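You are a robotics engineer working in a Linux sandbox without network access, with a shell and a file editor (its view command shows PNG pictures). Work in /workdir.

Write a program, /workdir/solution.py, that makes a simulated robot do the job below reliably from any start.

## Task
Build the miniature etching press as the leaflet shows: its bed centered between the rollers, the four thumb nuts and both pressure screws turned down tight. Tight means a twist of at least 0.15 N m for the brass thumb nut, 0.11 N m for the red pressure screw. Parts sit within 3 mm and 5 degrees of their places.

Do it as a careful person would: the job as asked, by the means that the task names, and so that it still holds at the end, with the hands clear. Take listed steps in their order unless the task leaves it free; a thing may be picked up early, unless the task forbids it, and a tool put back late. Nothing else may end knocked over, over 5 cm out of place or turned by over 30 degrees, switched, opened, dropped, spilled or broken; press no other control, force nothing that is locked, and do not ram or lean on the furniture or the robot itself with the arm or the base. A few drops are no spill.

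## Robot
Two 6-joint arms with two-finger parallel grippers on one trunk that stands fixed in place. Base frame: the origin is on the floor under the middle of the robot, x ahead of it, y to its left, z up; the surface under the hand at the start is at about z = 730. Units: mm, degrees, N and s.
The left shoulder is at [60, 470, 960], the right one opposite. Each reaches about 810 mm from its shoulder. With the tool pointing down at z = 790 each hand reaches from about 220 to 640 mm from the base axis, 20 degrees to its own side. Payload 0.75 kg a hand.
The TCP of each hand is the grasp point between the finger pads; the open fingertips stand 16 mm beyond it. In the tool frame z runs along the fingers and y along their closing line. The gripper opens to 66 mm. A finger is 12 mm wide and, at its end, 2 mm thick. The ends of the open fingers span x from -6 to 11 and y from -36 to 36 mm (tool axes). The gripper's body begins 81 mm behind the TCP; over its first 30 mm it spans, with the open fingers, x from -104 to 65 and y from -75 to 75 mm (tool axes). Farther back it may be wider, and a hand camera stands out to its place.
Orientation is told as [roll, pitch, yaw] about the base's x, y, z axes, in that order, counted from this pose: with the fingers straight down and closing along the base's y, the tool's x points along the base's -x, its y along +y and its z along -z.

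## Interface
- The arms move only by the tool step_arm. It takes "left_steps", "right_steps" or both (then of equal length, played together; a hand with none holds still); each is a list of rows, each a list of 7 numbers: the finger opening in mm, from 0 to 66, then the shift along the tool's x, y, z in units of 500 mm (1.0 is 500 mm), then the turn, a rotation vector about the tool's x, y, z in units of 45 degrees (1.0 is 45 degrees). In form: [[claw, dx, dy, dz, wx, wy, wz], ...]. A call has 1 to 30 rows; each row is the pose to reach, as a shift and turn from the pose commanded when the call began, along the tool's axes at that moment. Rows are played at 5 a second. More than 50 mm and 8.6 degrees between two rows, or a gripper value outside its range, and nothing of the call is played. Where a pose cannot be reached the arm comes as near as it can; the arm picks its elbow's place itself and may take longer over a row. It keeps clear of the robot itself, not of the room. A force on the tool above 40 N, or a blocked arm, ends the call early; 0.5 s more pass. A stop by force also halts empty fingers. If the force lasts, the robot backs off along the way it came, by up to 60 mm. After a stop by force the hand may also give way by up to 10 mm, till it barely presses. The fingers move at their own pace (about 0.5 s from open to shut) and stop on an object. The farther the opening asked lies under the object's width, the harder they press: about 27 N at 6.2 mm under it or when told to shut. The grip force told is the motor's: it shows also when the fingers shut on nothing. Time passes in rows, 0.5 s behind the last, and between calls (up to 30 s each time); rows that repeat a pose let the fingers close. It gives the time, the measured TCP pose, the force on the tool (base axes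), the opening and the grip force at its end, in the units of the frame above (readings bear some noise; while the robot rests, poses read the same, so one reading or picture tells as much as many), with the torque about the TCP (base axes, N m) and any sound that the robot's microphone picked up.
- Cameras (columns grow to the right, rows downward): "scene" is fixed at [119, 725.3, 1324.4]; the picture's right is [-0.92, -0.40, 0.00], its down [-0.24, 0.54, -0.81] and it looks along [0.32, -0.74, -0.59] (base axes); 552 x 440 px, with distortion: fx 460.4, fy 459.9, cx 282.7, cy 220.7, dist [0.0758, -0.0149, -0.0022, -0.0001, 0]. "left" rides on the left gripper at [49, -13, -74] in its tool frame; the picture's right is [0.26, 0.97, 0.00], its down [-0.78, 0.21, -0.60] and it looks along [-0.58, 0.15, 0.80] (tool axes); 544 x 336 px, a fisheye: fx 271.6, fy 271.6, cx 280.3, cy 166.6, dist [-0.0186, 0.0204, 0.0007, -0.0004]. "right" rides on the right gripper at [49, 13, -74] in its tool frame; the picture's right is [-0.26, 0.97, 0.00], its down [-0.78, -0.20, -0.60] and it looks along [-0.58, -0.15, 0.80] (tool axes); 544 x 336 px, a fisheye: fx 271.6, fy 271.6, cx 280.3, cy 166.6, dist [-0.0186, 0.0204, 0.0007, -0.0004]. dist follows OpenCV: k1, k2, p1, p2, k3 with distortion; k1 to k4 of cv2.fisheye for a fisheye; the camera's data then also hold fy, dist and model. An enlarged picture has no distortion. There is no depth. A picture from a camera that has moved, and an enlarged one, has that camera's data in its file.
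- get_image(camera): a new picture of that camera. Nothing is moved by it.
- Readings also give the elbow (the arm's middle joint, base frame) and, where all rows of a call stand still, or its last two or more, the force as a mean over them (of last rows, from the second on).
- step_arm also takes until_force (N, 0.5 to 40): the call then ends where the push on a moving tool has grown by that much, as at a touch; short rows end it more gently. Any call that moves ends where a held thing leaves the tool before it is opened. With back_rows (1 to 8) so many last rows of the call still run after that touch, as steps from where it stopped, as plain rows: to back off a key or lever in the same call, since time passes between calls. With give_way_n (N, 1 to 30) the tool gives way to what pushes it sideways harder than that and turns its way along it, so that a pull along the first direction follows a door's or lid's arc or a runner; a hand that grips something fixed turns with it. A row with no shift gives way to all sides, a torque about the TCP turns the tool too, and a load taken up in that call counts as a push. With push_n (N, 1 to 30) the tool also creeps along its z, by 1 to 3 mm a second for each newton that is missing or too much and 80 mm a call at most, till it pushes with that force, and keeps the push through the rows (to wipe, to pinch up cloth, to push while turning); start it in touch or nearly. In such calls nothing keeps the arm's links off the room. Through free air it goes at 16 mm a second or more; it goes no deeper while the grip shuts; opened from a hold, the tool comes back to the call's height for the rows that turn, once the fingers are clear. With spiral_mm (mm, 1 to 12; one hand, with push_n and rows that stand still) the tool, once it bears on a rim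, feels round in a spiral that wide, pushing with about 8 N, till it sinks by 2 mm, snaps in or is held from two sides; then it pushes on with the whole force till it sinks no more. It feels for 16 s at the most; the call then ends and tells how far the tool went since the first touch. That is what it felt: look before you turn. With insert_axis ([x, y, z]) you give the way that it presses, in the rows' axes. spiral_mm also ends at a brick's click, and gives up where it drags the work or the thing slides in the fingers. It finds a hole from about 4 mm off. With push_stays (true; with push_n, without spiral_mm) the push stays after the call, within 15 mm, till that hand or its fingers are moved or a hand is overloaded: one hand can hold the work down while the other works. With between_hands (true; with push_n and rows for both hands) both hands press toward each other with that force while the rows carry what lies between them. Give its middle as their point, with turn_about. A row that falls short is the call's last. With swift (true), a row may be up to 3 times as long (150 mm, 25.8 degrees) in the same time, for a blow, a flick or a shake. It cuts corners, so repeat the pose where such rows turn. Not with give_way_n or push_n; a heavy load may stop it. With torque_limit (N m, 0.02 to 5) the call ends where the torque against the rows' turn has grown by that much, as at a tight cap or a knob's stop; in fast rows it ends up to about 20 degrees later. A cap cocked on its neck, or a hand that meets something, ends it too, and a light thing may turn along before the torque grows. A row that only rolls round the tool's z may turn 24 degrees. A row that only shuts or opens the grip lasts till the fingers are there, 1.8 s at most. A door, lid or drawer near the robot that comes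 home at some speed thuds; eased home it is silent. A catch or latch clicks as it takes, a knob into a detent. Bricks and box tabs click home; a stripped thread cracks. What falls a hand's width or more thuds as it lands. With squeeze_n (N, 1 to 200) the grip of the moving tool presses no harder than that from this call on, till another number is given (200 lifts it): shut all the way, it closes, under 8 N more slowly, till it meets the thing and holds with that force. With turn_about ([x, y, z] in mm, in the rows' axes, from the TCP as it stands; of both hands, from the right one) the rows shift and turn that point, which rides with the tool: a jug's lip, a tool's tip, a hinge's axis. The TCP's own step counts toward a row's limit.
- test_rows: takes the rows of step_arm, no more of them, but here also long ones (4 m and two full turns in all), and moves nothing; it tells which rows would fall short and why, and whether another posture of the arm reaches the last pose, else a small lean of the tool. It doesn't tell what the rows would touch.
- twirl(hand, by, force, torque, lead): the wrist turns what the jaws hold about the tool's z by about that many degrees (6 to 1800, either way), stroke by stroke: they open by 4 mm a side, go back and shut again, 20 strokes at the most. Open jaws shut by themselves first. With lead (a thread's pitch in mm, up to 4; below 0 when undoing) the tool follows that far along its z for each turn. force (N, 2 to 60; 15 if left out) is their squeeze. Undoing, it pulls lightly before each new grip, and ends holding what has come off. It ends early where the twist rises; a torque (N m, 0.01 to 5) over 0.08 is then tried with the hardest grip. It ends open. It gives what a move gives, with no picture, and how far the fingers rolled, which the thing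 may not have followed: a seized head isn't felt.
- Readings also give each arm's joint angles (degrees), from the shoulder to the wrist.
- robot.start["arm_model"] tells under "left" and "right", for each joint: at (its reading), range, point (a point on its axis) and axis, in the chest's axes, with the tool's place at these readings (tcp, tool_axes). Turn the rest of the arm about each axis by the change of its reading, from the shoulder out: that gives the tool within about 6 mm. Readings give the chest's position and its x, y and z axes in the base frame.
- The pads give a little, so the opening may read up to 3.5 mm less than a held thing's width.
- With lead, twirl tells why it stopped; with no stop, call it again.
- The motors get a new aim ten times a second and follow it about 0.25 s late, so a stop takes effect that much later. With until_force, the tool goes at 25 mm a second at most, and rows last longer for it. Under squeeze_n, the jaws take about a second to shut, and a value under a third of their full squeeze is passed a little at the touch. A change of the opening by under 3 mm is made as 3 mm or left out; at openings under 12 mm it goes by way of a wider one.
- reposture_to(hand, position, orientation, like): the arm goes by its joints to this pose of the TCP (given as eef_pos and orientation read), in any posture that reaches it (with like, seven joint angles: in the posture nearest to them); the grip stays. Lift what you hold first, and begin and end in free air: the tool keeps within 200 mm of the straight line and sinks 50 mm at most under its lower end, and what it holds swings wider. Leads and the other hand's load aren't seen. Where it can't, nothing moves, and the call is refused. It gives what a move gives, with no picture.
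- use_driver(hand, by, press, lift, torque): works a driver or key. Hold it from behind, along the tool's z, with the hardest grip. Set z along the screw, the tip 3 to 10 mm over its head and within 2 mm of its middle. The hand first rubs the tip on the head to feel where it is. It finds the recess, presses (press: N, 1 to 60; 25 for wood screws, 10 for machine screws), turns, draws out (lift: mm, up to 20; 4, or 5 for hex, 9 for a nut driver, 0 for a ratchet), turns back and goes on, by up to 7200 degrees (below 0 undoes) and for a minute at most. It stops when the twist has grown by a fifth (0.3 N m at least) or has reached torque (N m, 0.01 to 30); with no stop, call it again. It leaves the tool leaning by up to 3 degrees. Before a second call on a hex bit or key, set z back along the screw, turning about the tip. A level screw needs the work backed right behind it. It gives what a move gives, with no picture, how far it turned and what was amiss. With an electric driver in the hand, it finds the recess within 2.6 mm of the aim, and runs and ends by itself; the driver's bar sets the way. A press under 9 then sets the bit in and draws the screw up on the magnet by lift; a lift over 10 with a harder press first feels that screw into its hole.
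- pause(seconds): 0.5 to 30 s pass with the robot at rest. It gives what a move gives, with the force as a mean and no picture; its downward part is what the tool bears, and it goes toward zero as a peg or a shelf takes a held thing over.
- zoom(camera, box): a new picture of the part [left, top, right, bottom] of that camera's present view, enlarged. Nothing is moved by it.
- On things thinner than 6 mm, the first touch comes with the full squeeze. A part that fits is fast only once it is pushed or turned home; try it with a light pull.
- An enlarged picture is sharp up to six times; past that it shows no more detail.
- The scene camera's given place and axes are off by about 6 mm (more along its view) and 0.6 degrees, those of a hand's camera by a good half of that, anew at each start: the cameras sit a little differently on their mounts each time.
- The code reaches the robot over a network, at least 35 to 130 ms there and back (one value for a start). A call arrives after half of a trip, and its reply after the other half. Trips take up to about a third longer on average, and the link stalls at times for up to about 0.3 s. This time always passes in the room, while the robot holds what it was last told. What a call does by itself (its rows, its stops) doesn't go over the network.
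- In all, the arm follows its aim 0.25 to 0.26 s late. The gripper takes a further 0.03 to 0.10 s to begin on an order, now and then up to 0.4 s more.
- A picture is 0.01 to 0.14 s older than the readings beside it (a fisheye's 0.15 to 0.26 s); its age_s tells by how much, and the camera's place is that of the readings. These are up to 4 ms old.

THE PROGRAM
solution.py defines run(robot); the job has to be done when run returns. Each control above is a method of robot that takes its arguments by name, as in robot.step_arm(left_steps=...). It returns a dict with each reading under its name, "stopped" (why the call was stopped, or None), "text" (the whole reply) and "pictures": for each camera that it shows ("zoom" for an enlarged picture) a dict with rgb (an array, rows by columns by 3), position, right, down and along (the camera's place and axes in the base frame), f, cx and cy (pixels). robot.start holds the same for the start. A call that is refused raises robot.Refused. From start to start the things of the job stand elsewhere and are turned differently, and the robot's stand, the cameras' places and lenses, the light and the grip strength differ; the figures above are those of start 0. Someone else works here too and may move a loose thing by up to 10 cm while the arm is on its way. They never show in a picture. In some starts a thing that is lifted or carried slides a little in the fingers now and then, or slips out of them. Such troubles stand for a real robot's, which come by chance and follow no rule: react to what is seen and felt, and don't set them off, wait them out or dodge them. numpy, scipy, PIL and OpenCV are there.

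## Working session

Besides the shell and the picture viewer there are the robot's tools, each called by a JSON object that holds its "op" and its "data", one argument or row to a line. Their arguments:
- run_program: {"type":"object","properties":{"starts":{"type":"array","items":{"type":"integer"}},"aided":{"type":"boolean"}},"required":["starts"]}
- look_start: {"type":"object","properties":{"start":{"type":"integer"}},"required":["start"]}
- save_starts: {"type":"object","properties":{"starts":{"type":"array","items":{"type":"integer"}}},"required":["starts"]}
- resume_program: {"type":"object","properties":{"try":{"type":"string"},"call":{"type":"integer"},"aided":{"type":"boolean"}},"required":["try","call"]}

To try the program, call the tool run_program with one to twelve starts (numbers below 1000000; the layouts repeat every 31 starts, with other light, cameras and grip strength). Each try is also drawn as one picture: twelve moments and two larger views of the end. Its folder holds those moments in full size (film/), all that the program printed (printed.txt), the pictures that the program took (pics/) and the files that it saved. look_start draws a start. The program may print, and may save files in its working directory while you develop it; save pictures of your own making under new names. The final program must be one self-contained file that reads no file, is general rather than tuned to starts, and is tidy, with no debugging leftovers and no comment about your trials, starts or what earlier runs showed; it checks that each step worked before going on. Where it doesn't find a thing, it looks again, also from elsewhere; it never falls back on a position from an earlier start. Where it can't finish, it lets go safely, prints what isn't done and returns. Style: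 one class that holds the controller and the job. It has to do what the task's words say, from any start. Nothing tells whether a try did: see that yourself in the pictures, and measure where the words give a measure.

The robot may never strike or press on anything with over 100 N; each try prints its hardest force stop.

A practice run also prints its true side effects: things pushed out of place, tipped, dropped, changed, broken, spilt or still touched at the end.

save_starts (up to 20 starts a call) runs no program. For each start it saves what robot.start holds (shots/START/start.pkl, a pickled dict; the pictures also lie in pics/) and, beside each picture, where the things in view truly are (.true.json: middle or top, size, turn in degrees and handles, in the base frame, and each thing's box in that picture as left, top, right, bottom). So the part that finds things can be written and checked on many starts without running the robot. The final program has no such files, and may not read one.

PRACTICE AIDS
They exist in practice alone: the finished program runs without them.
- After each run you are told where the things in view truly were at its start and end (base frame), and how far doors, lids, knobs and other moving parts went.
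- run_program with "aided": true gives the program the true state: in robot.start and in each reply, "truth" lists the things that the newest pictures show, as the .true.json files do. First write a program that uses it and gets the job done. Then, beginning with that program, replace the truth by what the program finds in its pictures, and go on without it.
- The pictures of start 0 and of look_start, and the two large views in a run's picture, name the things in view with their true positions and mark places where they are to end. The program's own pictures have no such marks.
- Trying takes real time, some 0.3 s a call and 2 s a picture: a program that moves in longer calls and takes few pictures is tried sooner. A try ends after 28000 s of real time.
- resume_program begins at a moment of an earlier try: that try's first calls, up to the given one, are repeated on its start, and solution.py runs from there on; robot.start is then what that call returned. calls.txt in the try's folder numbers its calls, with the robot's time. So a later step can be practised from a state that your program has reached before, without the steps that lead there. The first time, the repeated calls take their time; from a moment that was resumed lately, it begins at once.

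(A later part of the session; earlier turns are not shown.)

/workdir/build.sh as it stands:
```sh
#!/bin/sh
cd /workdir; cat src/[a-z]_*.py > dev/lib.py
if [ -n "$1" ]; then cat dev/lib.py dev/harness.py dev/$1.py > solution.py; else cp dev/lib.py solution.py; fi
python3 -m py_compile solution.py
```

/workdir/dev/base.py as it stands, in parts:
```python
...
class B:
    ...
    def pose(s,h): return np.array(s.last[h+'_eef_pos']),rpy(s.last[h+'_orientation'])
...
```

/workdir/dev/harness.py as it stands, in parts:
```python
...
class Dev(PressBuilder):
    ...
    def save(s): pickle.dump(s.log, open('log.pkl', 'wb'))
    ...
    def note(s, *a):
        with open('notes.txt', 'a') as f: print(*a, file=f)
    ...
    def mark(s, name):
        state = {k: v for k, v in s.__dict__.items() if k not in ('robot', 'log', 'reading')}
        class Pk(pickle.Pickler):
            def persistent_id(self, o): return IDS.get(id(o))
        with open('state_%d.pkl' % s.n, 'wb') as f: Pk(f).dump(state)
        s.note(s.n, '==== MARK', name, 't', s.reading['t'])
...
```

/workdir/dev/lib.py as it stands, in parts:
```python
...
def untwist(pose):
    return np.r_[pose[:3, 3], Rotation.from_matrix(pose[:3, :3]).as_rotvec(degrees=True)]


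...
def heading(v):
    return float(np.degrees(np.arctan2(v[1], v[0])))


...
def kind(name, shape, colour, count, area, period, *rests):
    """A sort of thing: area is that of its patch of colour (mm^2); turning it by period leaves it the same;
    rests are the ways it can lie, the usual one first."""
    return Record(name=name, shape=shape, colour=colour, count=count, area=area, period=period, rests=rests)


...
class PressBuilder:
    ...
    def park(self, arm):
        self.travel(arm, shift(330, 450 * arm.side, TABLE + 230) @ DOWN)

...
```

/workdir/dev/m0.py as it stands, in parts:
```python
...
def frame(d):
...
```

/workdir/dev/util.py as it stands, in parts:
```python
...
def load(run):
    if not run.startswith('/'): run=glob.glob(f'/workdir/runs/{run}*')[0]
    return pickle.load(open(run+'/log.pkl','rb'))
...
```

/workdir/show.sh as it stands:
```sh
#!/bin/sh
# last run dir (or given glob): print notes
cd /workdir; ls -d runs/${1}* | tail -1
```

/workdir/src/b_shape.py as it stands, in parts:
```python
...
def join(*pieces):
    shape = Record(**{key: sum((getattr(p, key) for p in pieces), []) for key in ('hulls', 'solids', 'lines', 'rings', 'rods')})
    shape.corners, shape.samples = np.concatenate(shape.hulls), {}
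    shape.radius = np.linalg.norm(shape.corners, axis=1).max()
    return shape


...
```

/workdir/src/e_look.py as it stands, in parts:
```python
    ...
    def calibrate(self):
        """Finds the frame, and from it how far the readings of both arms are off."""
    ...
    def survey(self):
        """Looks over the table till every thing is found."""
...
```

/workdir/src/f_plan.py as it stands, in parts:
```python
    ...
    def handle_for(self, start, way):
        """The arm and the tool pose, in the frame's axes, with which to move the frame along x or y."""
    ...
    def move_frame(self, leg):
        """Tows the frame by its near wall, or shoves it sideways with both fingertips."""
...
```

```bash
cd /workdir && cat src/e_look.py
```

```text
    # ------------------------------------------------------------ looking

    def zoom(self, arm, point, radius):
        """An enlarged picture of what lies within radius of a point given in the camera's axes."""
        u, v = project(arm.lens, point)[0]
        half = np.clip(272 * radius / norm(point), 36, 166)
        u, v = np.clip(u, half, 543 - half), np.clip(v, half, 335 - half)
        box = [int(u - half), int(v - half), int(u + half), int(v + half)]
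        return make_view(self.call('zoom', camera=arm.name, box=box)['pictures']['zoom'])

    def calibrate_eye(self, arm):
        """Finds how the camera sits on the hand from the fingers in its picture."""
        self.set_opening(arm, 30)
        fingers, nominal = tip_shape(self.width(arm)), inv(EYES[arm.name])
        view = self.zoom(arm, nominal[:3, 3], 45)
        best = max((fit(view, fingers, pose, (), stiffness((5, 5, 5, .35, .35, .35)), (20, 16, 12, 8, 5, 3, 2, 2), nominal)
                    for pose in search(view, fingers, [nominal @ shift(z=z) for z in (-5, 0, 5)], (), 70, blur=8)),
                   key=lambda found: found.score)
        if best.score > .7:
            arm.eye = inv(best.pose)
        self.set_opening(arm, 66)
        return best.score > .7

    def vantage(self, arm, point, distance, turn=0., lean=0.):
        """A tool pose that shows the point between the open fingers, leaning out as far as the reach asks."""
        across = np.cross(np.subtract(point, shoulder(arm.side)), UP)
        for more in range(0, 80, 3):
            pose = twist([0, 0, 0, *unit(across) * (lean + more)]) @ rot('z', turn) @ DOWN
            pose = placed(pose, point - pose[:3, :3] @ (arm.eye[:3, 3] + distance * unit([-.4, 0, 1])))
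            if norm(wrist(arm.side, pose)) < REACH - 10:
                break
        return pose

    def blockers(self, arm, thing):
        """What may hide a thing from the camera, in the camera's axes."""
        back = inv(self.camera(arm))
        found = [(finger_shape(self.width(arm)), inv(arm.eye), .8)]
        for other in self.things:
            if other is arm.held and other is not thing:
                found.append((other.kind.shape, inv(arm.eye) @ arm.grip, .5))
            elif other is not thing and other.pose is not None and (
                    thing.pose is None or norm(other.pose[:3, 3] - thing.pose[:3, 3]) < 200):
                found.append((other.kind.shape, back @ other.pose, .3))
        return found

    def recognise(self, arm, view, thing, poses, doubt, tilt=2.):
        """The best fit of a thing near one of the poses, which may be off by doubt mm."""
        shape, back, blockers = thing.kind.shape, inv(self.camera(arm)), self.blockers(arm, thing)
        poses = [back @ pose for pose in poses]
        scale = view.f[0] / norm(poses[0][:3, 3])
        wide = len(poses) > 1 or doubt * scale > 12
        if wide:
            poses = search(view, shape, poses, blockers, int(min(doubt * scale, 200)) + 4, keep=4 if len(poses) > 1 else 1)
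        fits = [fit(view, shape, pose, blockers, stiffness((10, 10, 2 * tilt, tilt, tilt, 15), inv(back) @ pose),
                    (16, 12, 8, 5, 3, 2, 2, 2) if wide else (8, 5, 3, 2, 2, 2)) for pose in poses]
        return max(fits, key=lambda found: found.score * min(found.count / 40, 1), default=Record(score=0., count=0))

    def absorb(self, arm, found, thing):
        """Corrects the belief about the joints by a fit of a thing whose height and tilt are known."""
        sight = unit(inv(found.pose)[:3, 3]) * norm(found.pose[:3, 3]) * .004
        noise = np.linalg.inv(found.information) + np.diag([.15] * 3 + [.1 if thing is self.frame else 1.5] * 3) ** 2
        noise[:3, :3] += np.outer(sight, sight)
        whiten, root = np.linalg.cholesky(np.linalg.inv(noise)).T, np.linalg.cholesky(self.doubt)
        joints, known = self.read_joints(arm), placed(thing.pose, [0, 0, thing.pose[2, 3]])
        seen = self.camera(arm) @ found.pose
        turn = untwist(seen @ inv(known))[5]

        def unpack(x):
            belief = self.belief + root @ x[:15]
            if thing is self.frame:
                return belief, shift(*belief[12:14], TABLE) @ rot('z', belief[14])
            return belief, shift(*(seen[:2, 3] + x[15:17])) @ rot('z', turn + x[17]) @ known

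        def misfit(x):
            belief, pose = unpack(x)
            camera = forward(arm.side, joints + belief[arm.slots]) @ arm.eye
            return np.r_[whiten @ untwist(inv(camera @ found.pose) @ pose), x[:15], x[15:] / 100]

        solved = least_squares(misfit, np.zeros(18), method='lm')
        self.belief, thing.pose = unpack(solved.x)
        self.doubt = root @ np.linalg.inv(solved.jac.T @ solved.jac)[:15, :15] @ root.T
        self.frame.pose = shift(*self.belief[12:14], TABLE) @ rot('z', self.belief[14])
        return 2 * solved.cost

    def loosen_frame(self, mm, degrees):
        self.doubt[12:, 12:] += np.diag([mm, mm, degrees]) ** 2

    def see_frame(self, arm, doubt=10., turns=(0,), tilt=2.):
        view = self.zoom(arm, apply(inv(self.camera(arm)) @ self.frame.pose, [0, 0, 45]), 105 + doubt)
        found = self.recognise(arm, view, self.frame, [self.frame.pose @ rot('z', t) for t in turns], doubt, tilt)
        if found.score > .6:
            self.absorb(arm, found, self.frame)
        return found.score > .6

    def see(self, arm, thing, doubt=10.):
        """Finds a thing again near where it is believed to rest."""
        view = self.zoom(arm, apply(inv(self.camera(arm)), thing.pose[:3, 3]), 1.1 * thing.kind.shape.radius + doubt + 4)
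        found = self.recognise(arm, view, thing, [thing.pose], doubt)
        good = found.score > .5 and colours(view, arm.table)['table'][silhouette(view, thing.kind.shape, found.pose)].mean() < .15
        if good:
            self.absorb(arm, found, thing)
        return good

    def see_held(self, arm, doubt=1.):
        """Measures how the held part sits in the fingers."""
        shape, back = arm.held.kind.shape, inv(arm.eye)
        view = self.zoom(arm, apply(back, arm.grip[:3, 3]), 1.1 * shape.radius + 6)
        blockers, stiff = self.blockers(arm, arm.held), stiffness((3, .7, 3, 2, 8, 3), arm.grip)
        starts = [back @ arm.grip]
        if doubt > 1:
            turned = [back @ shift(z=16) @ rot('y', a) @ shift(z=-16) @ arm.grip for a in range(-20, 21, 5)]
            starts += search(view, shape, turned, blockers, int(doubt * view.f[0] / 105), keep=3)
        found = max((fit(view, shape, pose, blockers, stiff, (12, 8, 5, 3, 2, 2, 2, 2)) for pose in starts),
                    key=lambda found: found.score)
        self.trace_held(arm, view, found)
        if found.score > .5:
            arm.grip = arm.eye @ found.pose
        return found.score > .5

    def patches(self, arm):
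        """Patches of colour in a whole picture that no known thing explains, largest first."""
        view, camera = make_view(self.call('get_image', camera=arm.name)['pictures'][arm.name]), self.camera(arm)
        ground = ground_points(view, camera)
        cells = ((ground[..., :2] - MAP_CORNER) / CELL).astype(int)
        near = ((cells > 0) & (cells < MAP_SIZE)).all(2) & (np.linalg.norm(ground - camera[:3, 3], axis=2) < 620)
        if arm.table is None:
            arm.table = np.median(view.tone[near & (view.tone[..., 0] > 4.5)][:, 1:], axis=0)
        masks = colours(view, arm.table)
        self.bare[tuple(cells[near & ~grown(~masks['table'], 1)].T)] = True
        size = np.abs(np.cross(np.gradient(ground, axis=0), np.gradient(ground, axis=1))[..., 2])
        found = []
        for colour in {kind.colour for kind in KINDS}:
            mask = masks[colour] & near
            for thing in self.things:
                if thing.pose is not None and (thing.kind.colour == colour or thing.kind in (FRAME, BRIDGE)):
                    mask &= ~grown(silhouette(view, thing.kind.shape, inv(camera) @ thing.pose), 4)
            mask = cv2.morphologyEx(mask.astype(np.uint8), cv2.MORPH_OPEN, np.ones((2, 2), np.uint8)) > 0
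            count, labels = cv2.connectedComponents(grown(mask, 3).astype(np.uint8))
            for label in np.flatnonzero(np.bincount(labels[mask], size[mask], count) > 40):
                patch = (labels == label) & mask
                around = grown(patch, 7) & ~grown(patch, 4)
                if (masks['table'] | masks['wood'])[around].mean() > .4 and patch.sum() > 12:
                    pixel = np.argwhere(patch).mean(0)[::-1]
                    found.append(Record(colour=colour, area=size[patch].sum(), eye=camera[:3, 3],
                                        ray=camera[:3, :3] @ rays(view, pixel)[0], spread=np.cov(ground[patch][:, :2].T)))
        return sorted(found, key=lambda patch: -patch.area)

    def guesses(self, kind, patch, rest):
        """Poses in which a thing of that kind would make this patch of colour."""
        poses = []
        for turn in ALL_ROUND:
            pose = shift(z=TABLE) @ rot('z', turn) @ rest
            if all(difference(kind, pose, other)[1] > 6 for other in poses):
                spot = apply(pose, kind.middle)
                poses.append(shift(*(patch.eye + patch.ray * (spot[2] - patch.eye[2]) / patch.ray[2] - spot)) @ pose)
        return poses

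    def identify(self, arm, patch, kinds):
        """Looks closely at a patch of colour and adds the thing that makes it, if it is of one of the kinds."""
        trials = [(kind, self.guesses(kind, patch, rest)) for kind in kinds for rest in kind.rests
                  if kind.colour == patch.colour and kind.area[0] < patch.area < kind.area[1]]
        if not trials:
            return None
        spot = patch.eye + patch.ray * (TABLE + 10 - patch.eye[2]) / patch.ray[2]
        radius = max(kind.shape.radius * (1.7 if kind is WHEEL else 1.1) for kind, _ in trials)
        view = self.zoom(arm, apply(inv(self.camera(arm)), spot), radius + 15)
        masks, results = colours(view, arm.table), []
        for kind, poses in trials:
            thing = Record(kind=kind, pose=poses[0], seat=None)
            found = self.recognise(arm, view, thing, poses, 6 + .3 * kind.shape.radius)
            if found.score > .5:
                body = silhouette(view, kind.shape, found.pose)
                own = masks[kind.colour] & grown(body, 20)
                seen = self.camera(arm) @ found.pose
                thing.pose = min(poses, key=lambda pose: norm(untwist(inv(pose) @ seen)[3:]) + abs(pose[2, 3] - seen[2, 3]))
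                found.bare, found.inside = masks['table'][body].mean(), (own & body).sum() / (own.sum() + 1)
                found.cover = (own & body).sum() / body.sum()
                results.append((found, thing))
        if not results:
            return None
        found, thing = max(results, key=lambda result: result[0].score * result[0].inside)
        self.trace(arm, view, found, thing, patch)
        if found.bare > .15 or found.inside < .7 or found.cover < .05:
            return None
        self.absorb(arm, found, thing)
        if any(other.kind is thing.kind and norm(other.pose[:3, 3] - thing.pose[:3, 3]) < 18 for other in self.things):
            return None
        self.things.append(thing)
        return thing

    def missing(self):
        return [kind for kind in KINDS if sum(thing.kind is kind for thing in self.things) < kind.count]

    def scan(self, arm):
        for patch in self.patches(arm):
            spot = patch.eye + patch.ray * (TABLE + 10 - patch.eye[2]) / patch.ray[2]
            if not any(thing.kind is BRIDGE and norm(thing.pose[:3, 3] - spot) < 20 for thing in self.things):
                self.identify(arm, patch, self.missing())

    def find_frame(self, arm):
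        """Looks for the frame in a whole picture."""
        if self.frame:
            self.things.remove(self.frame)
        for patch in self.patches(arm):
            if patch.colour == FRAME.colour and patch.area > FRAME.area[0] / 2:
                pose = self.guesses(FRAME, patch, FRAME.rests[0])[0]
                self.frame = Record(kind=FRAME, pose=pose, seat=None)
                self.belief[12:] = *pose[:2, 3], 0
                self.loosen_frame(60, 30)
                if self.see_frame(arm, 50, range(-60, 61, 8), 8):
                    self.things.append(self.frame)
                    return True
        self.frame = None
        return False

    def calibrate(self):
        """Finds the frame, and from it how far the readings of both arms are off."""
        for arm in self.arms:
            self.reposture(arm, shift(330, 400 * arm.side, TABLE + 270) @ rot('y', 15) @ DOWN)
        for arm in self.arms:
            self.calibrate_eye(arm)
            for x, y in (270, 70), (270, -20), (340, 150), (400, 40):
                self.travel(arm, shift(x, y * arm.side, TABLE + 260) @ rot('y', 10) @ DOWN)
                if self.see_frame(arm, 70, range(-12, 13, 6), 8) if self.frame else self.find_frame(arm):
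                    break
            for turn, lean in (-70, 0), (35, 25), (-25, 0):
                self.travel(arm, self.vantage(arm, apply(self.frame.pose, [0, 0, 40]), 290, turn * arm.side, lean))
                self.see_frame(arm, 30, (-4, 0, 4), 4)
            self.park(arm)

    def survey(self):
        """Looks over the table till every thing is found."""
        x0, y0 = self.frame.pose[:2, 3]
        for turn, distance in (0, 370), (-60, 300), (50, 300):
            for arm in self.arms:
                for x, y in (-170, 30), (-130, 260), (90, 300), (90, 130):
                    if self.missing() or not turn:
                        self.travel(arm, self.vantage(arm, [x0 + x, y0 + y * arm.side, TABLE], distance, turn * arm.side, -15))
                        self.scan(arm)
                self.park(arm)
            if not self.missing():
                return

    def trace(self, *args):
        pass

    def trace_held(self, *args):
        pass
```

```bash
cd /workdir && cat src/f_plan.py dev/harness.py dev/x2.py dev/replay.py dev/t1.py dev/util.py
```

```text
    # ------------------------------------------------------------ choosing grasps

    def strain(self, arm, tool):
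        """How awkward a tool pose is for the arm; infinite where it is out of reach."""
        if tool[2, 2] > -.62 or not self.reaches(arm, tool):
            return np.inf
        joints = inverse(arm.side, tool)
        return ((angle(-tool[:3, 2], UP) / 22) ** 2 + max(0., norm(wrist(arm.side, tool)) - 560) / 25
                + (joints[3] / 70) ** 2 + (joints[5] / 160) ** 4)

    def is_free(self, arm, tool, opening, thing, margin=2.5):
        """Whether the hand can come straight down to this pose without touching anything but the thing."""
        hand = hand_shape(round(opening))
        if apply(tool, hand.corners)[:, 2].min() < TABLE + .5 or gap(hand, self.aim(arm, tool), PLATFORM, np.eye(4), 5) < 4:
            return False
        return all(gap(hand, shift(z=up) @ tool, other.kind.shape, other.pose, margin + 1) > margin
                   for other in self.things if other is not thing and norm(other.pose[:2, 3] - tool[:2, 3]) < 250
                   for up in (0, 20, 45))

    def easiest(self, arm, tools, opening, thing, margin=2.5):
        """The least awkward of the tool poses that is free, with its cost."""
        for cost, tool in sorted(((self.strain(arm, tool), tool) for tool in tools), key=lambda option: option[0])[:30]:
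            if cost < np.inf and self.is_free(arm, tool, opening, thing, margin):
                return cost, tool
        return np.inf, None

    def plan(self, thing, choices, goals, arms):
        """The best way to take a thing and bring it to one of the goals, each a cost and a pose."""
        kind, options, best = thing.kind, [], None
        for arm, grasp in product(arms, choices):
            tools = [thing.pose @ turn @ grasp.tool for turn in kind.alike]
            options.append((grasp.cost + min(self.strain(arm, tool) for tool in tools), arm, grasp, tools))
        for least, arm, grasp, tools in sorted(options, key=lambda option: option[0]):
            if least >= (best.cost if best else np.inf):
                break
            cost, take = self.easiest(arm, tools, min(grasp.width + 14, 66), thing)
            for extra, goal in goals if take is not None else ():
                if best and cost + grasp.cost + extra >= best.cost:
                    break
                more, put = self.easiest(arm, [goal @ turn @ grasp.tool for turn in kind.alike], grasp.width + 5, thing, 1.)
                if put is not None and (not best or cost + grasp.cost + extra + more < best.cost):
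                    best = Record(cost=cost + grasp.cost + extra + more, arm=arm, thing=thing, width=grasp.width,
                                  take=inv(thing.pose) @ take, grip=inv(grasp.tool), goal=put @ inv(grasp.tool))
        return best

    # ------------------------------------------------------------ taking and letting go

    def hover(self, arm, tool, thing):
        """Brings the hand near a grasp, with the thing in view."""
        for back in 70, 55, 40, 25:
            pose = self.drawn_in(arm, shift(z=70 - back) @ tool @ shift(z=-back))
            if self.is_free(arm, pose, arm.opening, thing):
                break
        self.travel(arm, pose)

    def take(self, plan):
        """Grasps a thing as planned and lifts it a little; False if it isn't in the hand then."""
        arm, thing = plan.arm, plan.thing
        arm.opening = min(plan.width + 14, 66)
        self.hover(arm, thing.pose @ plan.take, thing)
        before = thing.pose
        if not self.see(arm, thing, 14):
            return False
        top = apply(thing.pose, thing.kind.shape.corners * [1, thing.kind is not WHEEL, 1])[:, 2].max()
        for _ in range(3):
            tool = nearest_alike(thing.kind, thing.pose, before) @ plan.take
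            above = shift(z=min(top + 4 - apply(tool, [0, 0, 16])[2], 22)) @ tool
            self.settle(arm, above, .7, tries=3)
            if not self.see(arm, thing, 3):
                return False
            tool = nearest_alike(thing.kind, thing.pose, before) @ plan.take
            if norm((tool - self.tool(arm))[:2, 3]) < 1.2:
                break
        self.glide(arm, [tool], 6)
        self.close(arm)
        if abs(self.width(arm) - plan.width + 1.5) > 3:
            self.let_go(arm, plan.width + 14)
            return False
        arm.held, arm.grip = thing, nearest_alike(thing.kind, inv(self.tool(arm)) @ thing.pose, plan.grip)
        arm.grip[1, 3] = plan.grip[1, 3]
        self.glide(arm, [self.drawn_in(arm, shift(z=45) @ tool)], 10)
        return self.see_held(arm, 4)

    def close(self, arm):
        self.set_opening(arm, 0)

    def let_go(self, arm, opening):
        """Opens the fingers and draws them straight up."""
        self.set_opening(arm, min(opening, 66))
        arm.held = None
        self.glide(arm, [self.drawn_in(arm, shift(z=45) @ self.tool(arm))], 10, 0)

    # ------------------------------------------------------------ moving the frame

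    def drive(self, arm, tool, way):
        """Forces the tool along a level line in short steps, leading the soft joints by as much as they lag."""
        count = int(norm(way) / 12) + 1
        for step in range(1, count + 5):
            goal = shift(*np.multiply(way, min(step / count, 1))) @ tool
            if self.glide(arm, [goal], 8, 0):
                break
            self.learn_droop(arm)
            if step >= count and norm((self.tool(arm) - goal)[:2, 3]) < 2.5:
                break
        arm.droop = DROOP
        self.glide(arm, [self.tool(arm)], 15)

    def handle_for(self, start, way):
        """The arm and the tool pose, in the frame's axes, with which to move the frame along x or y."""
        if way[0]:
            tools, opening = grasps((-68.1, 0, 32), 12, 90, (0, -10, 10, -20, 20)), 26
        else:
            side = -np.sign(way[1])
            tools, opening = grasps((0, side * 57, 19), 66, 90, (-side * 23, -side * 30)), 66
        options = [(sum(self.strain(arm, shift(*np.multiply(way, share)) @ start @ grasp.tool) for share in (0, 1)), arm, grasp.tool)
                   for arm, grasp in product(self.arms, tools)]
        for cost, arm, tool in sorted(options, key=lambda option: option[0]):
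            if cost < np.inf and all(self.is_free(arm, shift(*np.multiply(way, share)) @ start @ tool, opening, self.frame)
                                     for share in (0, 1)):
                return Record(arm=arm, tool=tool, opening=opening, way=np.array(way, float))
        return None

    def move_frame(self, leg):
        """Tows the frame by its near wall, or shoves it sideways with both fingertips."""
        arm, towing = leg.arm, leg.way[0] != 0
        arm.opening = leg.opening
        self.travel(arm, self.drawn_in(arm, shift(z=110) @ self.frame.pose @ leg.tool))
        if not self.see_frame(arm, 15):
            return
        tool = self.frame.pose @ leg.tool
        self.settle(arm, shift(z=25) @ tool, 1.5, tries=2)
        self.glide(arm, [tool], 8)
        if towing:
            self.close(arm)
        self.drive(arm, tool, [*(leg.way + (0 if towing else 4) * unit(leg.way)), 0])
        moved = (self.tool(arm) - tool)[:2, 3]
        if towing:
            self.set_opening(arm, leg.opening)
        back = shift(*-unit(leg.way) * (0 if towing else 5)) @ self.tool(arm)
        self.glide(arm, [back, self.drawn_in(arm, shift(z=110) @ back)], 15)
        self.belief[12:14] += moved
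        self.frame.pose = shift(*moved) @ self.frame.pose
        self.loosen_frame(20, 15)
        self.see_frame(arm, 20, range(-24, 25, 6))

    # ------------------------------------------------------------ putting parts in place

    def line_up(self, arm, seat, tries=5):
        """Brings the held part to just above where it meets the frame, measuring both, till they are in line."""
        for _ in range(tries):
            self.settle(arm, self.tool_for(arm, seat, seat.entry + 2.5))
            self.loosen_frame(.5, .3)
            if not (self.see_frame(arm, 2) and self.see_held(arm)):
                return False
            miss = untwist(inv(self.place_for(arm, seat)) @ self.tool(arm) @ arm.grip)
            self.note('miss', miss)
            if norm(miss[:2]) < .35 and norm(miss[3:]) < 1.5:
                break
        return True

    def place_for(self, arm, seat):
        return nearest_alike(seat.kind, self.frame.pose @ seat.pose, arm.goal)

    def tool_for(self, arm, seat, height):
        return shift(z=height) @ self.place_for(arm, seat) @ inv(arm.grip)

    def height_over(self, arm, seat):
        return (self.tool(arm) @ arm.grip)[2, 3] - TABLE - seat.pose[2, 3]


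# ================================================================ DEV
import pickle, time
np.set_printoptions(precision=2, suppress=True, linewidth=220)
class Dev(PressBuilder):
    def __init__(s, robot):
        super().__init__(robot); s.log = []; s.n = 0; s.rec('start', {}, robot.start)
    def rec(s, name, kw, r):
        d = {k: v for k, v in r.items() if k != 'pictures'}
        d['pics'] = {c: {**{k: v for k, v in p.items() if k != 'rgb'}, 'png': cv2.imencode('.png', np.ascontiguousarray(p['rgb'][:, :, ::-1]))[1]} for c, p in (r.get('pictures') or {}).items()}
        s.log.append((s.n, name, kw, d, dict(belief=s.belief.copy(), arms={a.name: dict(eye=a.eye, command=a.command, droop=a.droop.copy(), grip=a.grip) for a in s.arms})))
    def call(s, control, **kw):
        t = time.time(); r = super().call(control, **kw); s.n += 1; s.rec(control, kw, r); s.log[-1][3]['real'] = time.time() - t
        if r.get('stopped'): print(s.n, 'STOP', control, r['stopped'])
        return r
    def save(s): pickle.dump(s.log, open('log.pkl', 'wb'))
    def show(s, a, tag=''):
        L = s.reading; h = a.name
        print(s.n, tag, 't', L['t'], 'tool', s.tool(a)[:3, 3], 'dq', s.read_joints(a) - inverse(a.side, a.command), 'F', L[h + '_ft_force'], 'w', L[h + '_gripper_width'], L[h + '_gripper_force'])
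    def draw(s, view, items, text=''):
        im = (255 * (view.rgb / 255.) ** .75).astype(np.uint8)
        for k, (shape, pose, bl) in enumerate(items):
            p, _ = visible(view, shape, pose, bl, 4)
            if len(p):
                for u in project(view, apply(pose, p)): cv2.circle(im, (int(u[0] * 16), int(u[1] * 16)), 12, [(255, 0, 0), (255, 255, 0), (255, 0, 255)][k % 3], -1, cv2.LINE_AA, 4)
        cv2.putText(im, text, (4, 20), 0, .65, (0, 0, 0), 4); cv2.putText(im, text, (4, 20), 0, .65, (255, 255, 0), 1)
        cv2.imwrite('v%04d.jpg' % s.n, im[:, :, ::-1])
    def trace(s, arm, view, found, thing, patch):
        t = '%s s%.2f n%d b%.2f i%.2f c%.2f a%d' % (thing.kind.name[:9], found.score, found.count, found.bare, found.inside, found.cover, patch.area)
        s.note(s.n, t, thing.pose[:3, 3]); s.draw(view, [(thing.kind.shape, found.pose, s.blockers(arm, thing))], t)
    def absorb(s, arm, found, thing):
        old = s.camera(arm) @ found.pose
        c = super().absorb(arm, found, thing)
        s.note(s.n, 'absorb', arm.name, thing.kind.name, 'score %.2f chi %.1f' % (found.score, c), 'inn', untwist(inv(thing.pose) @ old), s.belief[arm.slots], s.belief[12:] if thing is s.frame else '')
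        s.log[-1][4].setdefault('fits', []).append((arm.name, thing.kind.name, found.pose, found.information, found.score, s.read_joints(arm)))
        return c
    def note(s, *a):
        with open('notes.txt', 'a') as f: print(*a, file=f)
    def trace_held(s, arm, view, found):
        t = 'held %s s%.2f n%d' % (arm.held.kind.name[:9], found.score, found.count)
        s.note(s.n, t, 'change', untwist(inv(arm.grip) @ arm.eye @ found.pose), 'pos', (arm.eye @ found.pose)[:3, 3], 'w', s.width(arm))
        s.draw(view, [(arm.held.kind.shape, found.pose, s.blockers(arm, arm.held))], t)
    def recognise(s, arm, view, thing, poses, doubt, tilt=2.):
        f = super().recognise(arm, view, thing, poses, doubt, tilt)
        if f.score and thing in s.things: s.draw(view, [(thing.kind.shape, f.pose, s.blockers(arm, thing))], '%s s%.2f n%d' % (thing.kind.name, f.score, f.count))
        return f
    def settle(s, arm, pose, *a, **k):
        n = s.n; super().settle(arm, pose, *a, **k)
        s.note(s.n, 'settle', s.n - n, 'err', (s.tool(arm) - pose)[:3, 3], untwist(inv(pose) @ s.tool(arm))[3:], 'droop', arm.droop)
    def mark(s, name):
        state = {k: v for k, v in s.__dict__.items() if k not in ('robot', 'log', 'reading')}
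        class Pk(pickle.Pickler):
            def persistent_id(self, o): return IDS.get(id(o))
        with open('state_%d.pkl' % s.n, 'wb') as f: Pk(f).dump(state)
        s.note(s.n, '==== MARK', name, 't', s.reading['t'])
    def restore(s, path):
        class Un(pickle.Unpickler):
            def persistent_load(self, k): return NAMED[k]
        s.__dict__.update(Un(open(path, 'rb')).load()); s.log = []
NAMED = {k.name: k for k in KINDS}; NAMED.update({'seat%d' % i: t for i, t in enumerate(LAID + SCREWED)}); IDS = {id(v): k for k, v in NAMED.items()}
def run(robot):
    s=Dev(robot)
    try:
        s.survey()
        print('missing',[k.name for k in s.missing()], 'calls',s.n)
        for t in s.things: s.note(t.kind.name,t.pose[:3,3],round(heading(t.pose[:2,0])))
    finally: s.save()
"""Offline robot that replays a log (same call sequence) for perception debugging."""
import pickle,cv2,numpy as np,glob
class Refused(Exception): pass
class Replay:
    Refused=Refused
    def __init__(s,run):
        s.L=pickle.load(open(glob.glob(f'/workdir/runs/{run}*')[0]+'/log.pkl','rb'));s.i=0;s.start=s.out(s.L[0])
    def out(s,e):
        d=dict(e[3]);d['pictures']={c:{**p,'rgb':cv2.imdecode(p['png'],1)[:,:,::-1]} for c,p in d['pics'].items()};return d
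    def __getattr__(s,name):
        def f(**kw):
            s.i+=1;e=s.L[s.i];assert e[1]==name,(s.i,e[1],name);return s.out(e)
        return f
import sys,os; sys.path.insert(0,'/workdir/dev'); os.makedirs('/tmp/o',exist_ok=True); os.chdir('/tmp/o')
exec(open('/workdir/dev/lib.py').read()+open('/workdir/dev/harness.py').read())
from replay import Replay
class D(Dev):
    def recognise(s,arm,view,thing,poses,doubt,tilt=2.):
        t=time.time();f=super().recognise(arm,view,thing,poses,doubt,tilt)
        print(s.n,thing.kind.name,poses[0][:3,3],f.score,f.count,untwist(s.camera(arm)@f.pose),time.time()-t)
        s.draw(view,[(thing.kind.shape,f.pose,s.blockers(arm,thing)),(thing.kind.shape,inv(s.camera(arm))@poses[len(poses)//2],())]);return f
s=D(Replay(sys.argv[1]))
try: s.survey()
except Exception as e: print(repr(e))
import pickle,cv2,numpy as np,glob
def load(run):
    if not run.startswith('/'): run=glob.glob(f'/workdir/runs/{run}*')[0]
    return pickle.load(open(run+'/log.pkl','rb'))
def pics(L):
    out={};last=None
    for e in L:
        n,name,kw,d,c=e[:5]
        if 'left_eef_pos' in d: last=d
        for k,p in d['pics'].items():
            if 'png' not in p: continue
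            p=dict(p);p['rgb']=cv2.imdecode(p['png'],1)[:,:,::-1];p['cam']=kw.get('camera',k);p['read']=last;p['cmd']=c;p['n']=n
            out[n if n else k]=p
    return out
def mont(ims,out='/workdir/pics/a.png',cols=3,scale=1,labels=None,gamma=1):
    ims=[cv2.resize(np.ascontiguousarray(i),None,fx=scale,fy=scale,interpolation=cv2.INTER_AREA if scale<1 else cv2.INTER_CUBIC) for i in ims]
    w=max(i.shape[1] for i in ims);h=max(i.shape[0] for i in ims);rows=(len(ims)+cols-1)//cols
    M=np.zeros((h*rows,w*cols,3),np.uint8)
    for k,i in enumerate(ims):
        if gamma!=1: i=(255*(i/255.)**gamma).astype(np.uint8)
        if labels is not None: cv2.putText(i,str(labels[k]),(4,18),0,.6,(255,255,0),2)
        M[k//cols*h:k//cols*h+i.shape[0],k%cols*w:k%cols*w+i.shape[1]]=i
    cv2.imwrite(out,M[:,:,::-1])
def draw(v,items,im=None,scale=1):
    """items: (shape,pose,blockers)"""
    from geo import apply
    im=(255*(v.rgb/255.)**.7).astype(np.uint8) if im is None else im
    if scale!=1: im=cv2.resize(im,None,fx=scale,fy=scale,interpolation=cv2.INTER_CUBIC)
    for k,(s,T,bl) in enumerate(items):
        p,w=v.visible(s,T,bl,spacing=4/scale**.5)
        if len(p)==0: continue
        for u in (v.project(apply(T,p))+.5)*scale-.5:
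            cv2.circle(im,(int(u[0]*16),int(u[1]*16)),10,[(255,0,0),(255,255,0),(255,0,255),(0,255,0),(0,255,255)][k%5],-1,cv2.LINE_AA,4)
    return im
```

View /workdir/start0/pics/000_scene.png

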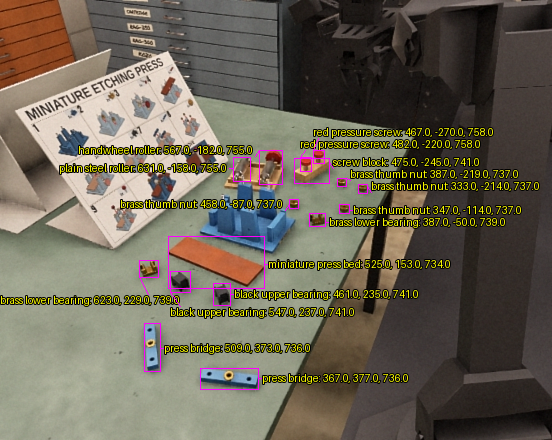

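```bash
cd /workdir && ls runs shots/0 shots/0/pics && python3 - <<'E'
import json,glob
for s in range(20):
    j=json.load(open(glob.glob(f'shots/{s}/pics/*scene.true.json')[0]))
    th=j['things'] if isinstance(j,dict) else j
    if s==0: print(th[0])
    out=[]
    for t in th:
        p=t.get('middle') or t.get('top')
        out.append('%s(%d,%d)'%(t['name'].replace('the ','').replace(' ','')[:7],p[0],p[1]))
    print(s,' '.join(out))
E
```

```text
runs:
002_start0
003_start9
004_start0
005_start0
006_start0
007_start0
008_start0
008_start4
008_start9
009_start0
010_start0
011_start0

shots/0:
pics
start.pkl

shots/0/pics:
000_left.json
000_left.png
000_left.true.json
000_right.json
000_right.png
000_right.true.json
000_scene.json
000_scene.png
000_scene.true.json
{'name': 'handwheel roller', 'centre': [567.0, -182.0, 755.0], 'size': [128.0, 44.0, 44.0], 'yaw': -78.0, 'tilt': 9, 'foot_top_z': [730.0, 780.0], 'box': [259, 150, 282, 184]}Traceback (most recent call last):
  File "<stdin>", line 9, in <module>
TypeError: 'NoneType' object is not subscriptable
```

```bash
cd /workdir && python3 - <<'E'
import json,glob
for s in range(20):
    D={}
    for f in glob.glob(f'shots/{s}/pics/*.true.json'):
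        j=json.load(open(f))
        for t in j['things']:
            p=t.get('centre')
            if p: D[(t['name'],round(p[0]),round(p[1]))]=t
    out=[]
    for (n,x,y),t in sorted(D.items()):
        out.append('%s(%d,%d)'%(''.join(w[0] for w in n.split()).upper(),x,y))
    print(s,' '.join(out))
E
cat runs/010_start0/printed.txt | tail -40
```

```text
0 BUB(461,235) BUB(547,237) BLB(387,-50) BLB(623,229) BTN(333,-214) BTN(347,-114) BTN(387,-219) BTN(458,-87) HR(567,-182) MPB(525,153) PSR(631,-158) PB(367,377) PB(509,373) RPS(467,-270) RPS(482,-220) SB(475,-245)
1 BUB(406,282) BUB(739,252) BLB(387,208) BLB(529,379) BTN(371,-202) BTN(388,-21) BTN(429,-98) BTN(503,-137) HR(582,-178) MPB(537,205) MPF(515,30) PSR(648,-158) PB(560,136) PB(659,422) RPS(485,-294) RPS(490,-243)
2 BUB(582,249) BUB(637,230) BLB(308,102) BLB(427,202) BTN(272,-365) BTN(321,-177) BTN(346,-307) BTN(346,-254) HR(479,-266) MPB(483,119) MPF(465,-70) PSR(544,-244) PB(310,-46) PB(511,324) RPS(522,-380) RPS(528,-432)
3 BUB(363,18) BUB(486,189) BLB(339,243) BLB(425,84) BTN(368,-335) BTN(378,-430) BTN(492,-292) BTN(518,-334) HR(587,-328) MPB(570,10) PSR(654,-312) PB(406,170) PB(627,130) RPS(483,-482) RPS(492,-431) SB(488,-456)
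4 BUB(268,374) BUB(525,357) BLB(368,325) BLB(563,248) BTN(209,-239) BTN(227,-67) BTN(258,-143) BTN(312,-106) HR(406,-129) MPB(385,214) PSR(469,-157) PB(229,309) PB(562,87) RPS(433,-349) RPS(458,-303) RR(441,-137)
5 BUB(268,264) BUB(315,191) BLB(320,248) BLB(716,293) BTN(283,-79) BTN(324,-166) BTN(363,-53) BTN(366,-112) HR(513,-127) MPB(485,263) PSR(580,-111) PB(462,406) PB(573,346) RPS(426,-288) RPS(434,-236) SB(430,-262)
6 BUB(412,298) BUB(486,252) BLB(341,293) BLB(643,247) BTN(315,-29) BTN(325,-183) BTN(387,-121) BTN(411,-297) HR(499,-160) MPB(516,176) MPF(515,30) PSR(562,-131) PB(311,165) PB(580,302) RPS(480,-271) RPS(487,-323)
7 BUB(680,246) BUB(708,188) BLB(426,87) BLB(595,275) BTN(338,-112) BTN(418,-242) BTN(440,-123) BTN(483,-180) HR(572,-225) MPB(525,167) MPF(515,-20) PSR(640,-215) PB(334,172) PB(521,353) RPS(492,-306) RPS(494,-358)
8 BUB(324,269) BUB(533,-29) BLB(324,129) BLB(617,170) BTN(301,-67) BTN(392,-210) BTN(436,-44) BTN(448,-142) HR(524,-133) MPB(466,239) PSR(591,-120) PB(318,46) PB(426,364) RPS(467,-263) RPS(493,-308) SB(480,-285)
9 BUB(355,284) BUB(675,348) BLB(482,-65) BLB(510,390) BTN(320,-57) BTN(386,-283) BTN(397,-149) BTN(444,-134) HR(575,-199) MPB(503,173) MPF(515,30) PSR(644,-195) PB(354,102) PB(564,312) RPS(497,-254) RPS(508,-169)
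10 BUB(350,118) BUB(661,258) BLB(309,-88) BLB(397,311) BTN(299,-271) BTN(303,-169) BTN(349,-250) BTN(417,-241) HR(500,-240) MPB(507,84) MPF(465,-70) PSR(569,-240) PB(328,42) PB(572,222) RPS(428,-369) RPS(445,-418)
11 BUB(349,-10) BUB(381,-66) BLB(519,220) BLB(603,187) BTN(314,-201) BTN(331,-118) BTN(401,-158) BTN(417,-314) HR(486,-211) MPB(441,117) PSR(543,-173) PB(334,307) PB(520,429) RPS(477,-398) RPS(502,-352) RR(511,-186)
12 BUB(450,285) BUB(526,234) BLB(238,-39) BLB(271,84) BTN(219,-87) BTN(284,-121) BTN(314,-246) BTN(371,-185) HR(445,-213) MPB(440,131) MPF(415,-20) PSR(513,-222) PB(316,212) PB(655,303) RPS(451,-373) RPS(464,-424)
13 BUB(447,375) BUB(554,221) BLB(374,266) BLB(546,-9) BTN(224,-71) BTN(236,-123) BTN(305,-124) BTN(366,-371) HR(459,-204) MPB(440,115) PSR(525,-183) PB(270,90) PB(323,229) RPS(475,-340) RPS(506,-382) RR(490,-186)
14 BUB(234,18) BUB(244,203) BLB(562,-19) BLB(720,297) BTN(222,-96) BTN(272,-37) BTN(293,-107) BTN(354,-193) HR(415,-108) MPB(449,260) PSR(484,-102) PB(295,360) PB(429,444) RPS(473,-230) RPS(495,-277) RR(449,-98)
15 BUB(277,241) BUB(295,69) BLB(414,399) BLB(688,289) BTN(263,4) BTN(364,-134) BTN(415,-181) BTN(420,-42) HR(503,-116) MPB(416,201) MPF(465,80) PSR(567,-92) PB(446,274) PB(672,417) RPS(530,-297) RPS(543,-246)
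16 BUB(443,132) BUB(638,311) BLB(361,-58) BLB(442,264) BTN(318,-47) BTN(319,-191) BTN(389,-152) BTN(414,-208) HR(495,-195) MPB(563,165) PSR(559,-170) PB(385,-110) PB(490,380) RPS(475,-388) RPS(480,-336) SB(478,-362)
17 BUB(332,78) BUB(594,2) BLB(391,267) BLB(658,261) BTN(270,-185) BTN(289,-74) BTN(361,-157) BTN(365,-249) HR(513,-171) MPB(535,159) MPF(465,30) PSR(581,-161) PB(346,354) PB(528,291) RPS(440,-372) RPS(451,-321)
18 BUB(275,174) BUB(416,485) BLB(335,377) BLB(551,291) BTN(215,-85) BTN(306,-47) BTN(345,-137) BTN(351,-201) HR(449,-106) MPB(414,252) MPF(415,80) PSR(505,-66) PB(439,373) PB(621,395) RPS(452,-254) RPS(464,-305)
19 BUB(663,381) BUB(690,285) BLB(550,417) BLB(607,326) BTN(351,-220) BTN(351,88) BTN(372,-127) BTN(436,-18) HR(571,-124) MPB(510,218) MPF(515,80) PSR(639,-122) PB(354,158) PB(446,366) RPS(460,-170) RPS(466,-267)
missing [] calls 85
```

```bash
cd /workdir && python3 - <<'E'
import re
p='src/e_look.py';t=open(p).read()
t=t.replace("""        if self.frame:
            self.things.remove(self.frame)
""","""        self.forget(self.frame)
""")
t=t.replace("""    def missing(self):""","""    def forget(self, thing):
        self.things = [other for other in self.things if other is not thing]

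    def missing(self):""")
open(p,'w').write(t)
p='dev/harness.py';t=open(p).read()
t=t.replace("thing in s.things: s.draw","any(thing is t for t in s.things): s.draw")
open(p,'w').write(t)
E
cat > dev/x4.py <<'E'
def run(robot):
    s=Dev(robot)
    try:
        s.calibrate(); s.survey()
        print('missing',[k.name for k in s.missing()], 'calls',s.n)
        for t in s.things: s.note(t.kind.name,t.pose[:3,3],round(heading(t.pose[:2,0])))
        s.mark('surveyed')
        for k,goal in ((0,318),(1,32)):
            way=np.zeros(2); way[k]=goal-s.frame.pose[k,3]
            leg=s.handle_for(s.frame.pose,way)
            print('leg',way,leg and (leg.arm.name,untwist(leg.tool)))
            if leg:
                s.move_frame(leg); print(s.n,'frame',s.belief[12:]); s.mark('leg')
        for a in s.arms: s.park(a)
        s.mark('done')
    finally: s.save()
E
./build.sh x4
```

```text
(no output)
```

{"op": "run_program", "data": {
  "starts": [5]
}}

```text
start 5: the program ran to its end; ended at 123 s after 121 calls; force stops 0; side effects: none; picture: runs/012_start5/film.png
truly, at the start (base frame, mm): handwheel roller middle [513.0, -127.0, 755.0], turned -85.0 degrees; miniature press bed middle [485.0, 263.0, 734.0], turned -87.0 degrees; plain steel roller middle [580.0, -111.0, 755.0], turned -85.0 degrees; brass lower bearing middle [320.0, 248.0, 739.0], turned -75.0 degrees; black upper bearing middle [315.0, 191.0, 741.0], turned 168.0 degrees; press bridge middle [462.0, 406.0, 736.0], turned -91.0 degrees; brass lower bearing middle [716.0, 293.0, 739.0], turned -24.0 degrees; black upper bearing middle [268.0, 264.0, 741.0], turned 30.0 degrees; press bridge middle [573.0, 346.0, 736.0], turned 120.0 degrees; brass thumb nut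 middle [363.0, -53.0, 737.0], turned -129.0 degrees; brass thumb nut middle [283.0, -79.0, 737.0], turned -77.0 degrees; red pressure screw middle [434.0, -236.0, 758.0], turned -99.0 degrees; brass thumb nut middle [324.0, -166.0, 737.0], turned -5.0 degrees; brass thumb nut middle [366.0, -112.0, 737.0], turned -97.0 degrees; red pressure screw middle [426.0, -288.0, 758.0], turned -99.0 degrees; screw block middle [430.0, -262.0, 741.0], turned -99.0 degrees
truly, at the end (base frame, mm): handwheel roller middle [513.0, -127.0, 755.0], turned -85.0 degrees; miniature press bed middle [485.0, 263.0, 734.0], turned -87.0 degrees; plain steel roller middle [580.0, -111.0, 755.0], turned -85.0 degrees; brass lower bearing middle [320.0, 248.0, 739.0], turned -75.0 degrees; black upper bearing middle [315.0, 191.0, 741.0], turned 168.0 degrees; press bridge middle [462.0, 406.0, 736.0], turned -91.0 degrees; brass lower bearing middle [716.0, 293.0, 739.0], turned -24.0 degrees; black upper bearing middle [268.0, 264.0, 741.0], turned 30.0 degrees; press bridge middle [573.0, 346.0, 736.0], turned 120.0 degrees; brass thumb nut middle [363.0, -53.0, 737.0], turned -129.0 degrees; brass thumb nut middle [283.0, -79.0, 737.0], turned -77.0 degrees; red pressure screw middle [434.0, -236.0, 758.0], turned -99.0 degrees; brass thumb nut middle [324.0, -166.0, 737.0], turned -5.0 degrees; brass thumb nut middle [366.0, -112.0, 737.0], turned -97.0 degrees; red pressure screw middle [426.0, -288.0, 758.0], turned -99.0 degrees; screw block middle [430.0, -262.0, 741.0], turned -99.0 degrees
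missing [] calls 95
leg [-146.32    0.  ] ('left', array([ -68.1 ,   -3.4 ,   48.  , -127.28, -127.28,   -0.  ]))
108 STOP step_arm stopped in row 3 (left hand): the arm was blocked; the commanded pose is now the measured one
112 frame [413.95  84.52   0.  ]
leg [  0.   -52.52] ('left', array([  -0.  ,   47.62,   32.4 , -114.64, -114.64,  -23.32]))
116 frame [413.95  84.52   0.  ]
```

```bash
cd /workdir && R=$(./show.sh) && grep -v '^[0-9]* [a-zA-Z ]* s0\.' $R/notes.txt | tail -36 | cut -c1-220; python3 - <<'E'
import sys; sys.path.insert(0,'dev')
from util import *
L=load('012')
for e in L[95:]:
    n,name,kw,d,c=e[:5]
    if 'left_eef_pos' in d: print(n,name,d['t'],d['left_eef_pos'],d['left_orientation'],d['left_ft_force'],d['left_gripper_width'],d['left_gripper_force'],d['stopped'], c['arms']['left']['command'][:3,3].round(1))
    else: print(n,name)
E
```

```text
51 absorb left thumb nut score 0.62 chi 0.2 inn [-0.16 -0.49  2.06  0.08 -0.09 -0.68] [-0.05  0.05 -0.77  0.99  1.01 -2.29] 
57 absorb left bridge score 0.95 chi 1.0 inn [-2.64 -1.94  3.37  0.72  0.23  0.05] [-0.03  0.06 -1.22  0.97  1.07 -2.26] 
58 absorb left lower bearing score 0.77 chi 0.5 inn [-0.25 -0.68  2.19 -0.83 -0.32  0.01] [-0.03  0.14 -1.23  0.99  1.22 -2.27] 
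68 absorb left roller rest score 0.84 chi 0.6 inn [-0.33 -0.14  5.39  0.23 -0.25 -0.03] [-0.02  0.39 -1.22  0.84  1.24 -2.24] 
70 absorb left handwheel roller score 0.64 chi 1.8 inn [ 0.15 -2.02 -5.84  0.41  0.   -0.08] [-0.02  0.24 -1.23  0.97  1.22 -2.26] 
76 absorb right plain roller score 0.83 chi 0.9 inn [-0.11 -2.14 -0.8  -1.68  0.05 -0.15] [ 0.98 -0.15 -0.15 -2.43 -0.08  0.85] 
78 absorb right thumb nut score 0.57 chi 0.3 inn [ 0.14 -0.47  0.08 -0.67 -0.75  0.81] [ 0.98 -0.16 -0.16 -2.39 -0.1   0.84] 
79 absorb right thumb nut score 0.55 chi 0.3 inn [ 0.35 -0.15 -0.12 -0.29 -1.    0.02] [ 0.97 -0.17 -0.17 -2.35 -0.1   0.83] 
84 absorb right screw block score 0.76 chi 1.0 inn [ 0.75 -0.76  2.44 -0.92  0.39 -0.1 ] [ 0.92 -0.16  0.11 -2.24 -0.23  0.66] 
85 absorb right pressure screw score 0.63 chi 0.2 inn [ 0.29 -0.7  -0.61 -0.54 -0.26  1.15] [ 0.91 -0.18  0.08 -2.2  -0.22  0.63] 
86 absorb right pressure screw score 0.63 chi 0.4 inn [-0.1   0.18  1.02 -0.59 -0.57 -3.38] [ 0.9  -0.19  0.11 -2.16 -0.22  0.59] 
87 absorb right thumb nut score 0.63 chi 0.1 inn [-0.2   0.44  0.76  0.04 -0.14  0.24] [ 0.91 -0.17  0.14 -2.19 -0.24  0.61] 
frame [464.32  76.58 730.  ] 0
bed [482.02 262.14 734.  ] 3
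bridge [565.81 341.41 738.  ] 30
lower bearing [316.88 247.51 739.  ] 14
upper bearing [264.26 263.92 741.  ] 121
upper bearing [311.89 189.36 741.  ] 77
thumb nut [279.09 -82.46 737.  ] 0
bridge [463.77 401.7  738.  ] -1
lower bearing [720.5  288.81 739.  ] 67
roller rest [ 538.48 -120.48  730.  ] 95
handwheel roller [ 505.68 -127.21  755.  ] 9
plain roller [ 517.51 -122.2   755.  ] 3
thumb nut [ 368.83 -116.79  737.  ] -1
thumb nut [365.7  -57.56 737.  ] -3
screw block [ 430.8 -265.5  730. ] 81
pressure screw [ 427.01 -291.25  758.  ] 2
pressure screw [ 434.7  -239.39  758.  ] 5
thumb nut [ 323.54 -169.61  737.  ] -1
95 ==== MARK surveyed t 88.4
98 absorb left frame score 0.91 chi 2.9 inn [-1.93 -1.9   3.21 -0.19  0.45  0.01] [-0.02  0.46 -0.94  0.6   0.69 -2.09] [464.7   75.99   0.  ]
100 settle 2 err [-0.81  0.41 -1.8 ] [-0.04  0.14 -0.1 ] droop [-0.22  0.61  0.29 -0.12 -0.01 -0.06]
112 ==== MARK leg t 113.2
116 ==== MARK leg t 117.1
121 ==== MARK done t 123.2
95 step_arm 88.4 [331.0, 451.1, 954.6] [0.9, -0.7, 1.6] [5.1, -1.7, 1.4] 66.1 0.0 None [331.6 452.9 959. ]
96 reposture_to 90.3 [396.6, 78.6, 887.9] [0.8, 0.4, -87.5] [-7.5, 9.5, 0.2] 66.1 0.1 None [331.6 452.9 959. ]
97 step_arm 91.4 [399.9, 75.7, 883.6] [1.4, 0.0, -87.8] [1.4, -1.3, 3.2] 26.1 0.1 None [400.4  73.6 898.1]
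98 zoom
99 step_arm 94.9 [400.5, 74.7, 803.6] [0.9, -0.3, -88.2] [1.7, -0.1, 2.9] 26.1 0.0 None [400.3  73.6 890.2]
100 step_arm 97.1 [395.9, 75.4, 801.0] [0.6, 0.3, -88.1] [1.8, -2.7, 1.5] 26.1 0.0 None [400.1  71.  808.8]
101 step_arm 98.5 [396.5, 74.3, 779.5] [0.6, 0.2, -88.2] [-0.9, 1.0, 2.6] 26.1 0.2 None [396.3  71.3 808. ]
102 step_arm 99.5 [396.4, 74.1, 779.5] [0.6, 0.2, -88.1] [1.0, -0.3, 3.7] 11.9 32.9 None [397.2  70.7 784.8]
103 step_arm 100.5 [396.1, 74.3, 779.6] [1.4, -0.7, -88.0] [13.6, -10.8, 0.7] 11.9 33.0 None [397.2  70.7 784.8]
104 step_arm 101.8 [388.3, 79.6, 779.5] [1.9, -0.6, -87.5] [18.8, -12.6, 0.0] 11.9 33.1 None [385.9  70.7 784.7]
105 step_arm 103.2 [374.7, 84.7, 778.5] [1.1, 0.5, -87.3] [19.0, -6.8, 0.7] 12.2 32.9 None [363.9  72.1 783. ]
106 step_arm 104.7 [358.6, 85.5, 778.2] [0.4, 0.9, -86.8] [19.5, -3.2, 0.3] 11.9 32.9 None [338.4  69.1 781.5]
107 step_arm 105.9 [350.7, 83.4, 778.2] [0.4, 0.5, -86.6] [19.3, 0.8, 2.1] 11.9 33.0 None [314.9  61.6 780.9]
108 step_arm 107.5 [335.1, 80.6, 776.4] [0.7, 0.2, -87.2] [-2.3, 0.6, 0.0] 11.9 33.6 stopped in row 3 (left hand): the arm was blocked; the commanded pose is now the measured one [295.9  53.4 780.6]
109 step_arm 109.3 [345.7, 83.8, 775.7] [0.7, 0.1, -86.8] [-17.1, 0.6, 0.5] 11.9 32.9 None [280.2  52.8 778.7]
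110 step_arm 110.4 [361.4, 91.1, 776.9] [1.5, -0.2, -85.0] [-11.0, 0.0, -0.5] 27.5 5.3 None [338.3  76.  781.9]
111 step_arm 113.2 [410.0, 123.9, 883.0] [3.4, -0.3, -79.8] [-0.7, -0.1, -4.4] 26.1 0.1 None [338.3  76.  781.9]
112 zoom
113 step_arm 114.8 [455.6, 161.3, 897.5] [5.2, -0.6, -74.8] [-1.1, 0.6, -3.9] 66.1 0.1 None [364.4  87.7 892.1]
114 reposture_to 116.1 [414.1, 134.3, 890.9] [1.6, 22.7, -87.7] [-8.6, 10.0, -0.4] 66.1 0.1 None [412.9 120.9 903.1]
115 step_arm 117.1 [416.4, 132.3, 873.1] [2.0, 22.3, -87.8] [0.5, 1.2, 2.1] 66.1 0.0 None [417.2 131.2 900.1]
116 zoom
117 step_arm 118.2 [414.7, 134.2, 880.0] [1.1, 23.5, -87.7] [-0.8, 0.9, -3.4] 66.1 0.0 None [417.3 131.  877.2]
118 reposture_to 120.3 [330.8, 450.6, 957.0] [0.7, -0.8, 1.0] [6.2, -0.3, 0.1] 66.1 0.1 None [419.  129.4 900.5]
119 step_arm 121.3 [330.6, 450.6, 957.0] [0.7, -0.8, 1.0] [6.0, -0.7, 2.1] 66.1 0.0 None [331.2 451.7 961.5]
120 reposture_to 122.2 [330.6, 450.6, 957.0] [0.7, -0.8, 1.0] [6.6, -0.4, 0.9] 66.1 0.0 None [331.2 451.7 961.5]
121 step_arm 123.2 [330.6, 450.6, 957.0] [0.7, -0.8, 1.0] [6.4, -0.5, 1.9] 66.1 0.1 None [331.2 451.7 961.5]
```

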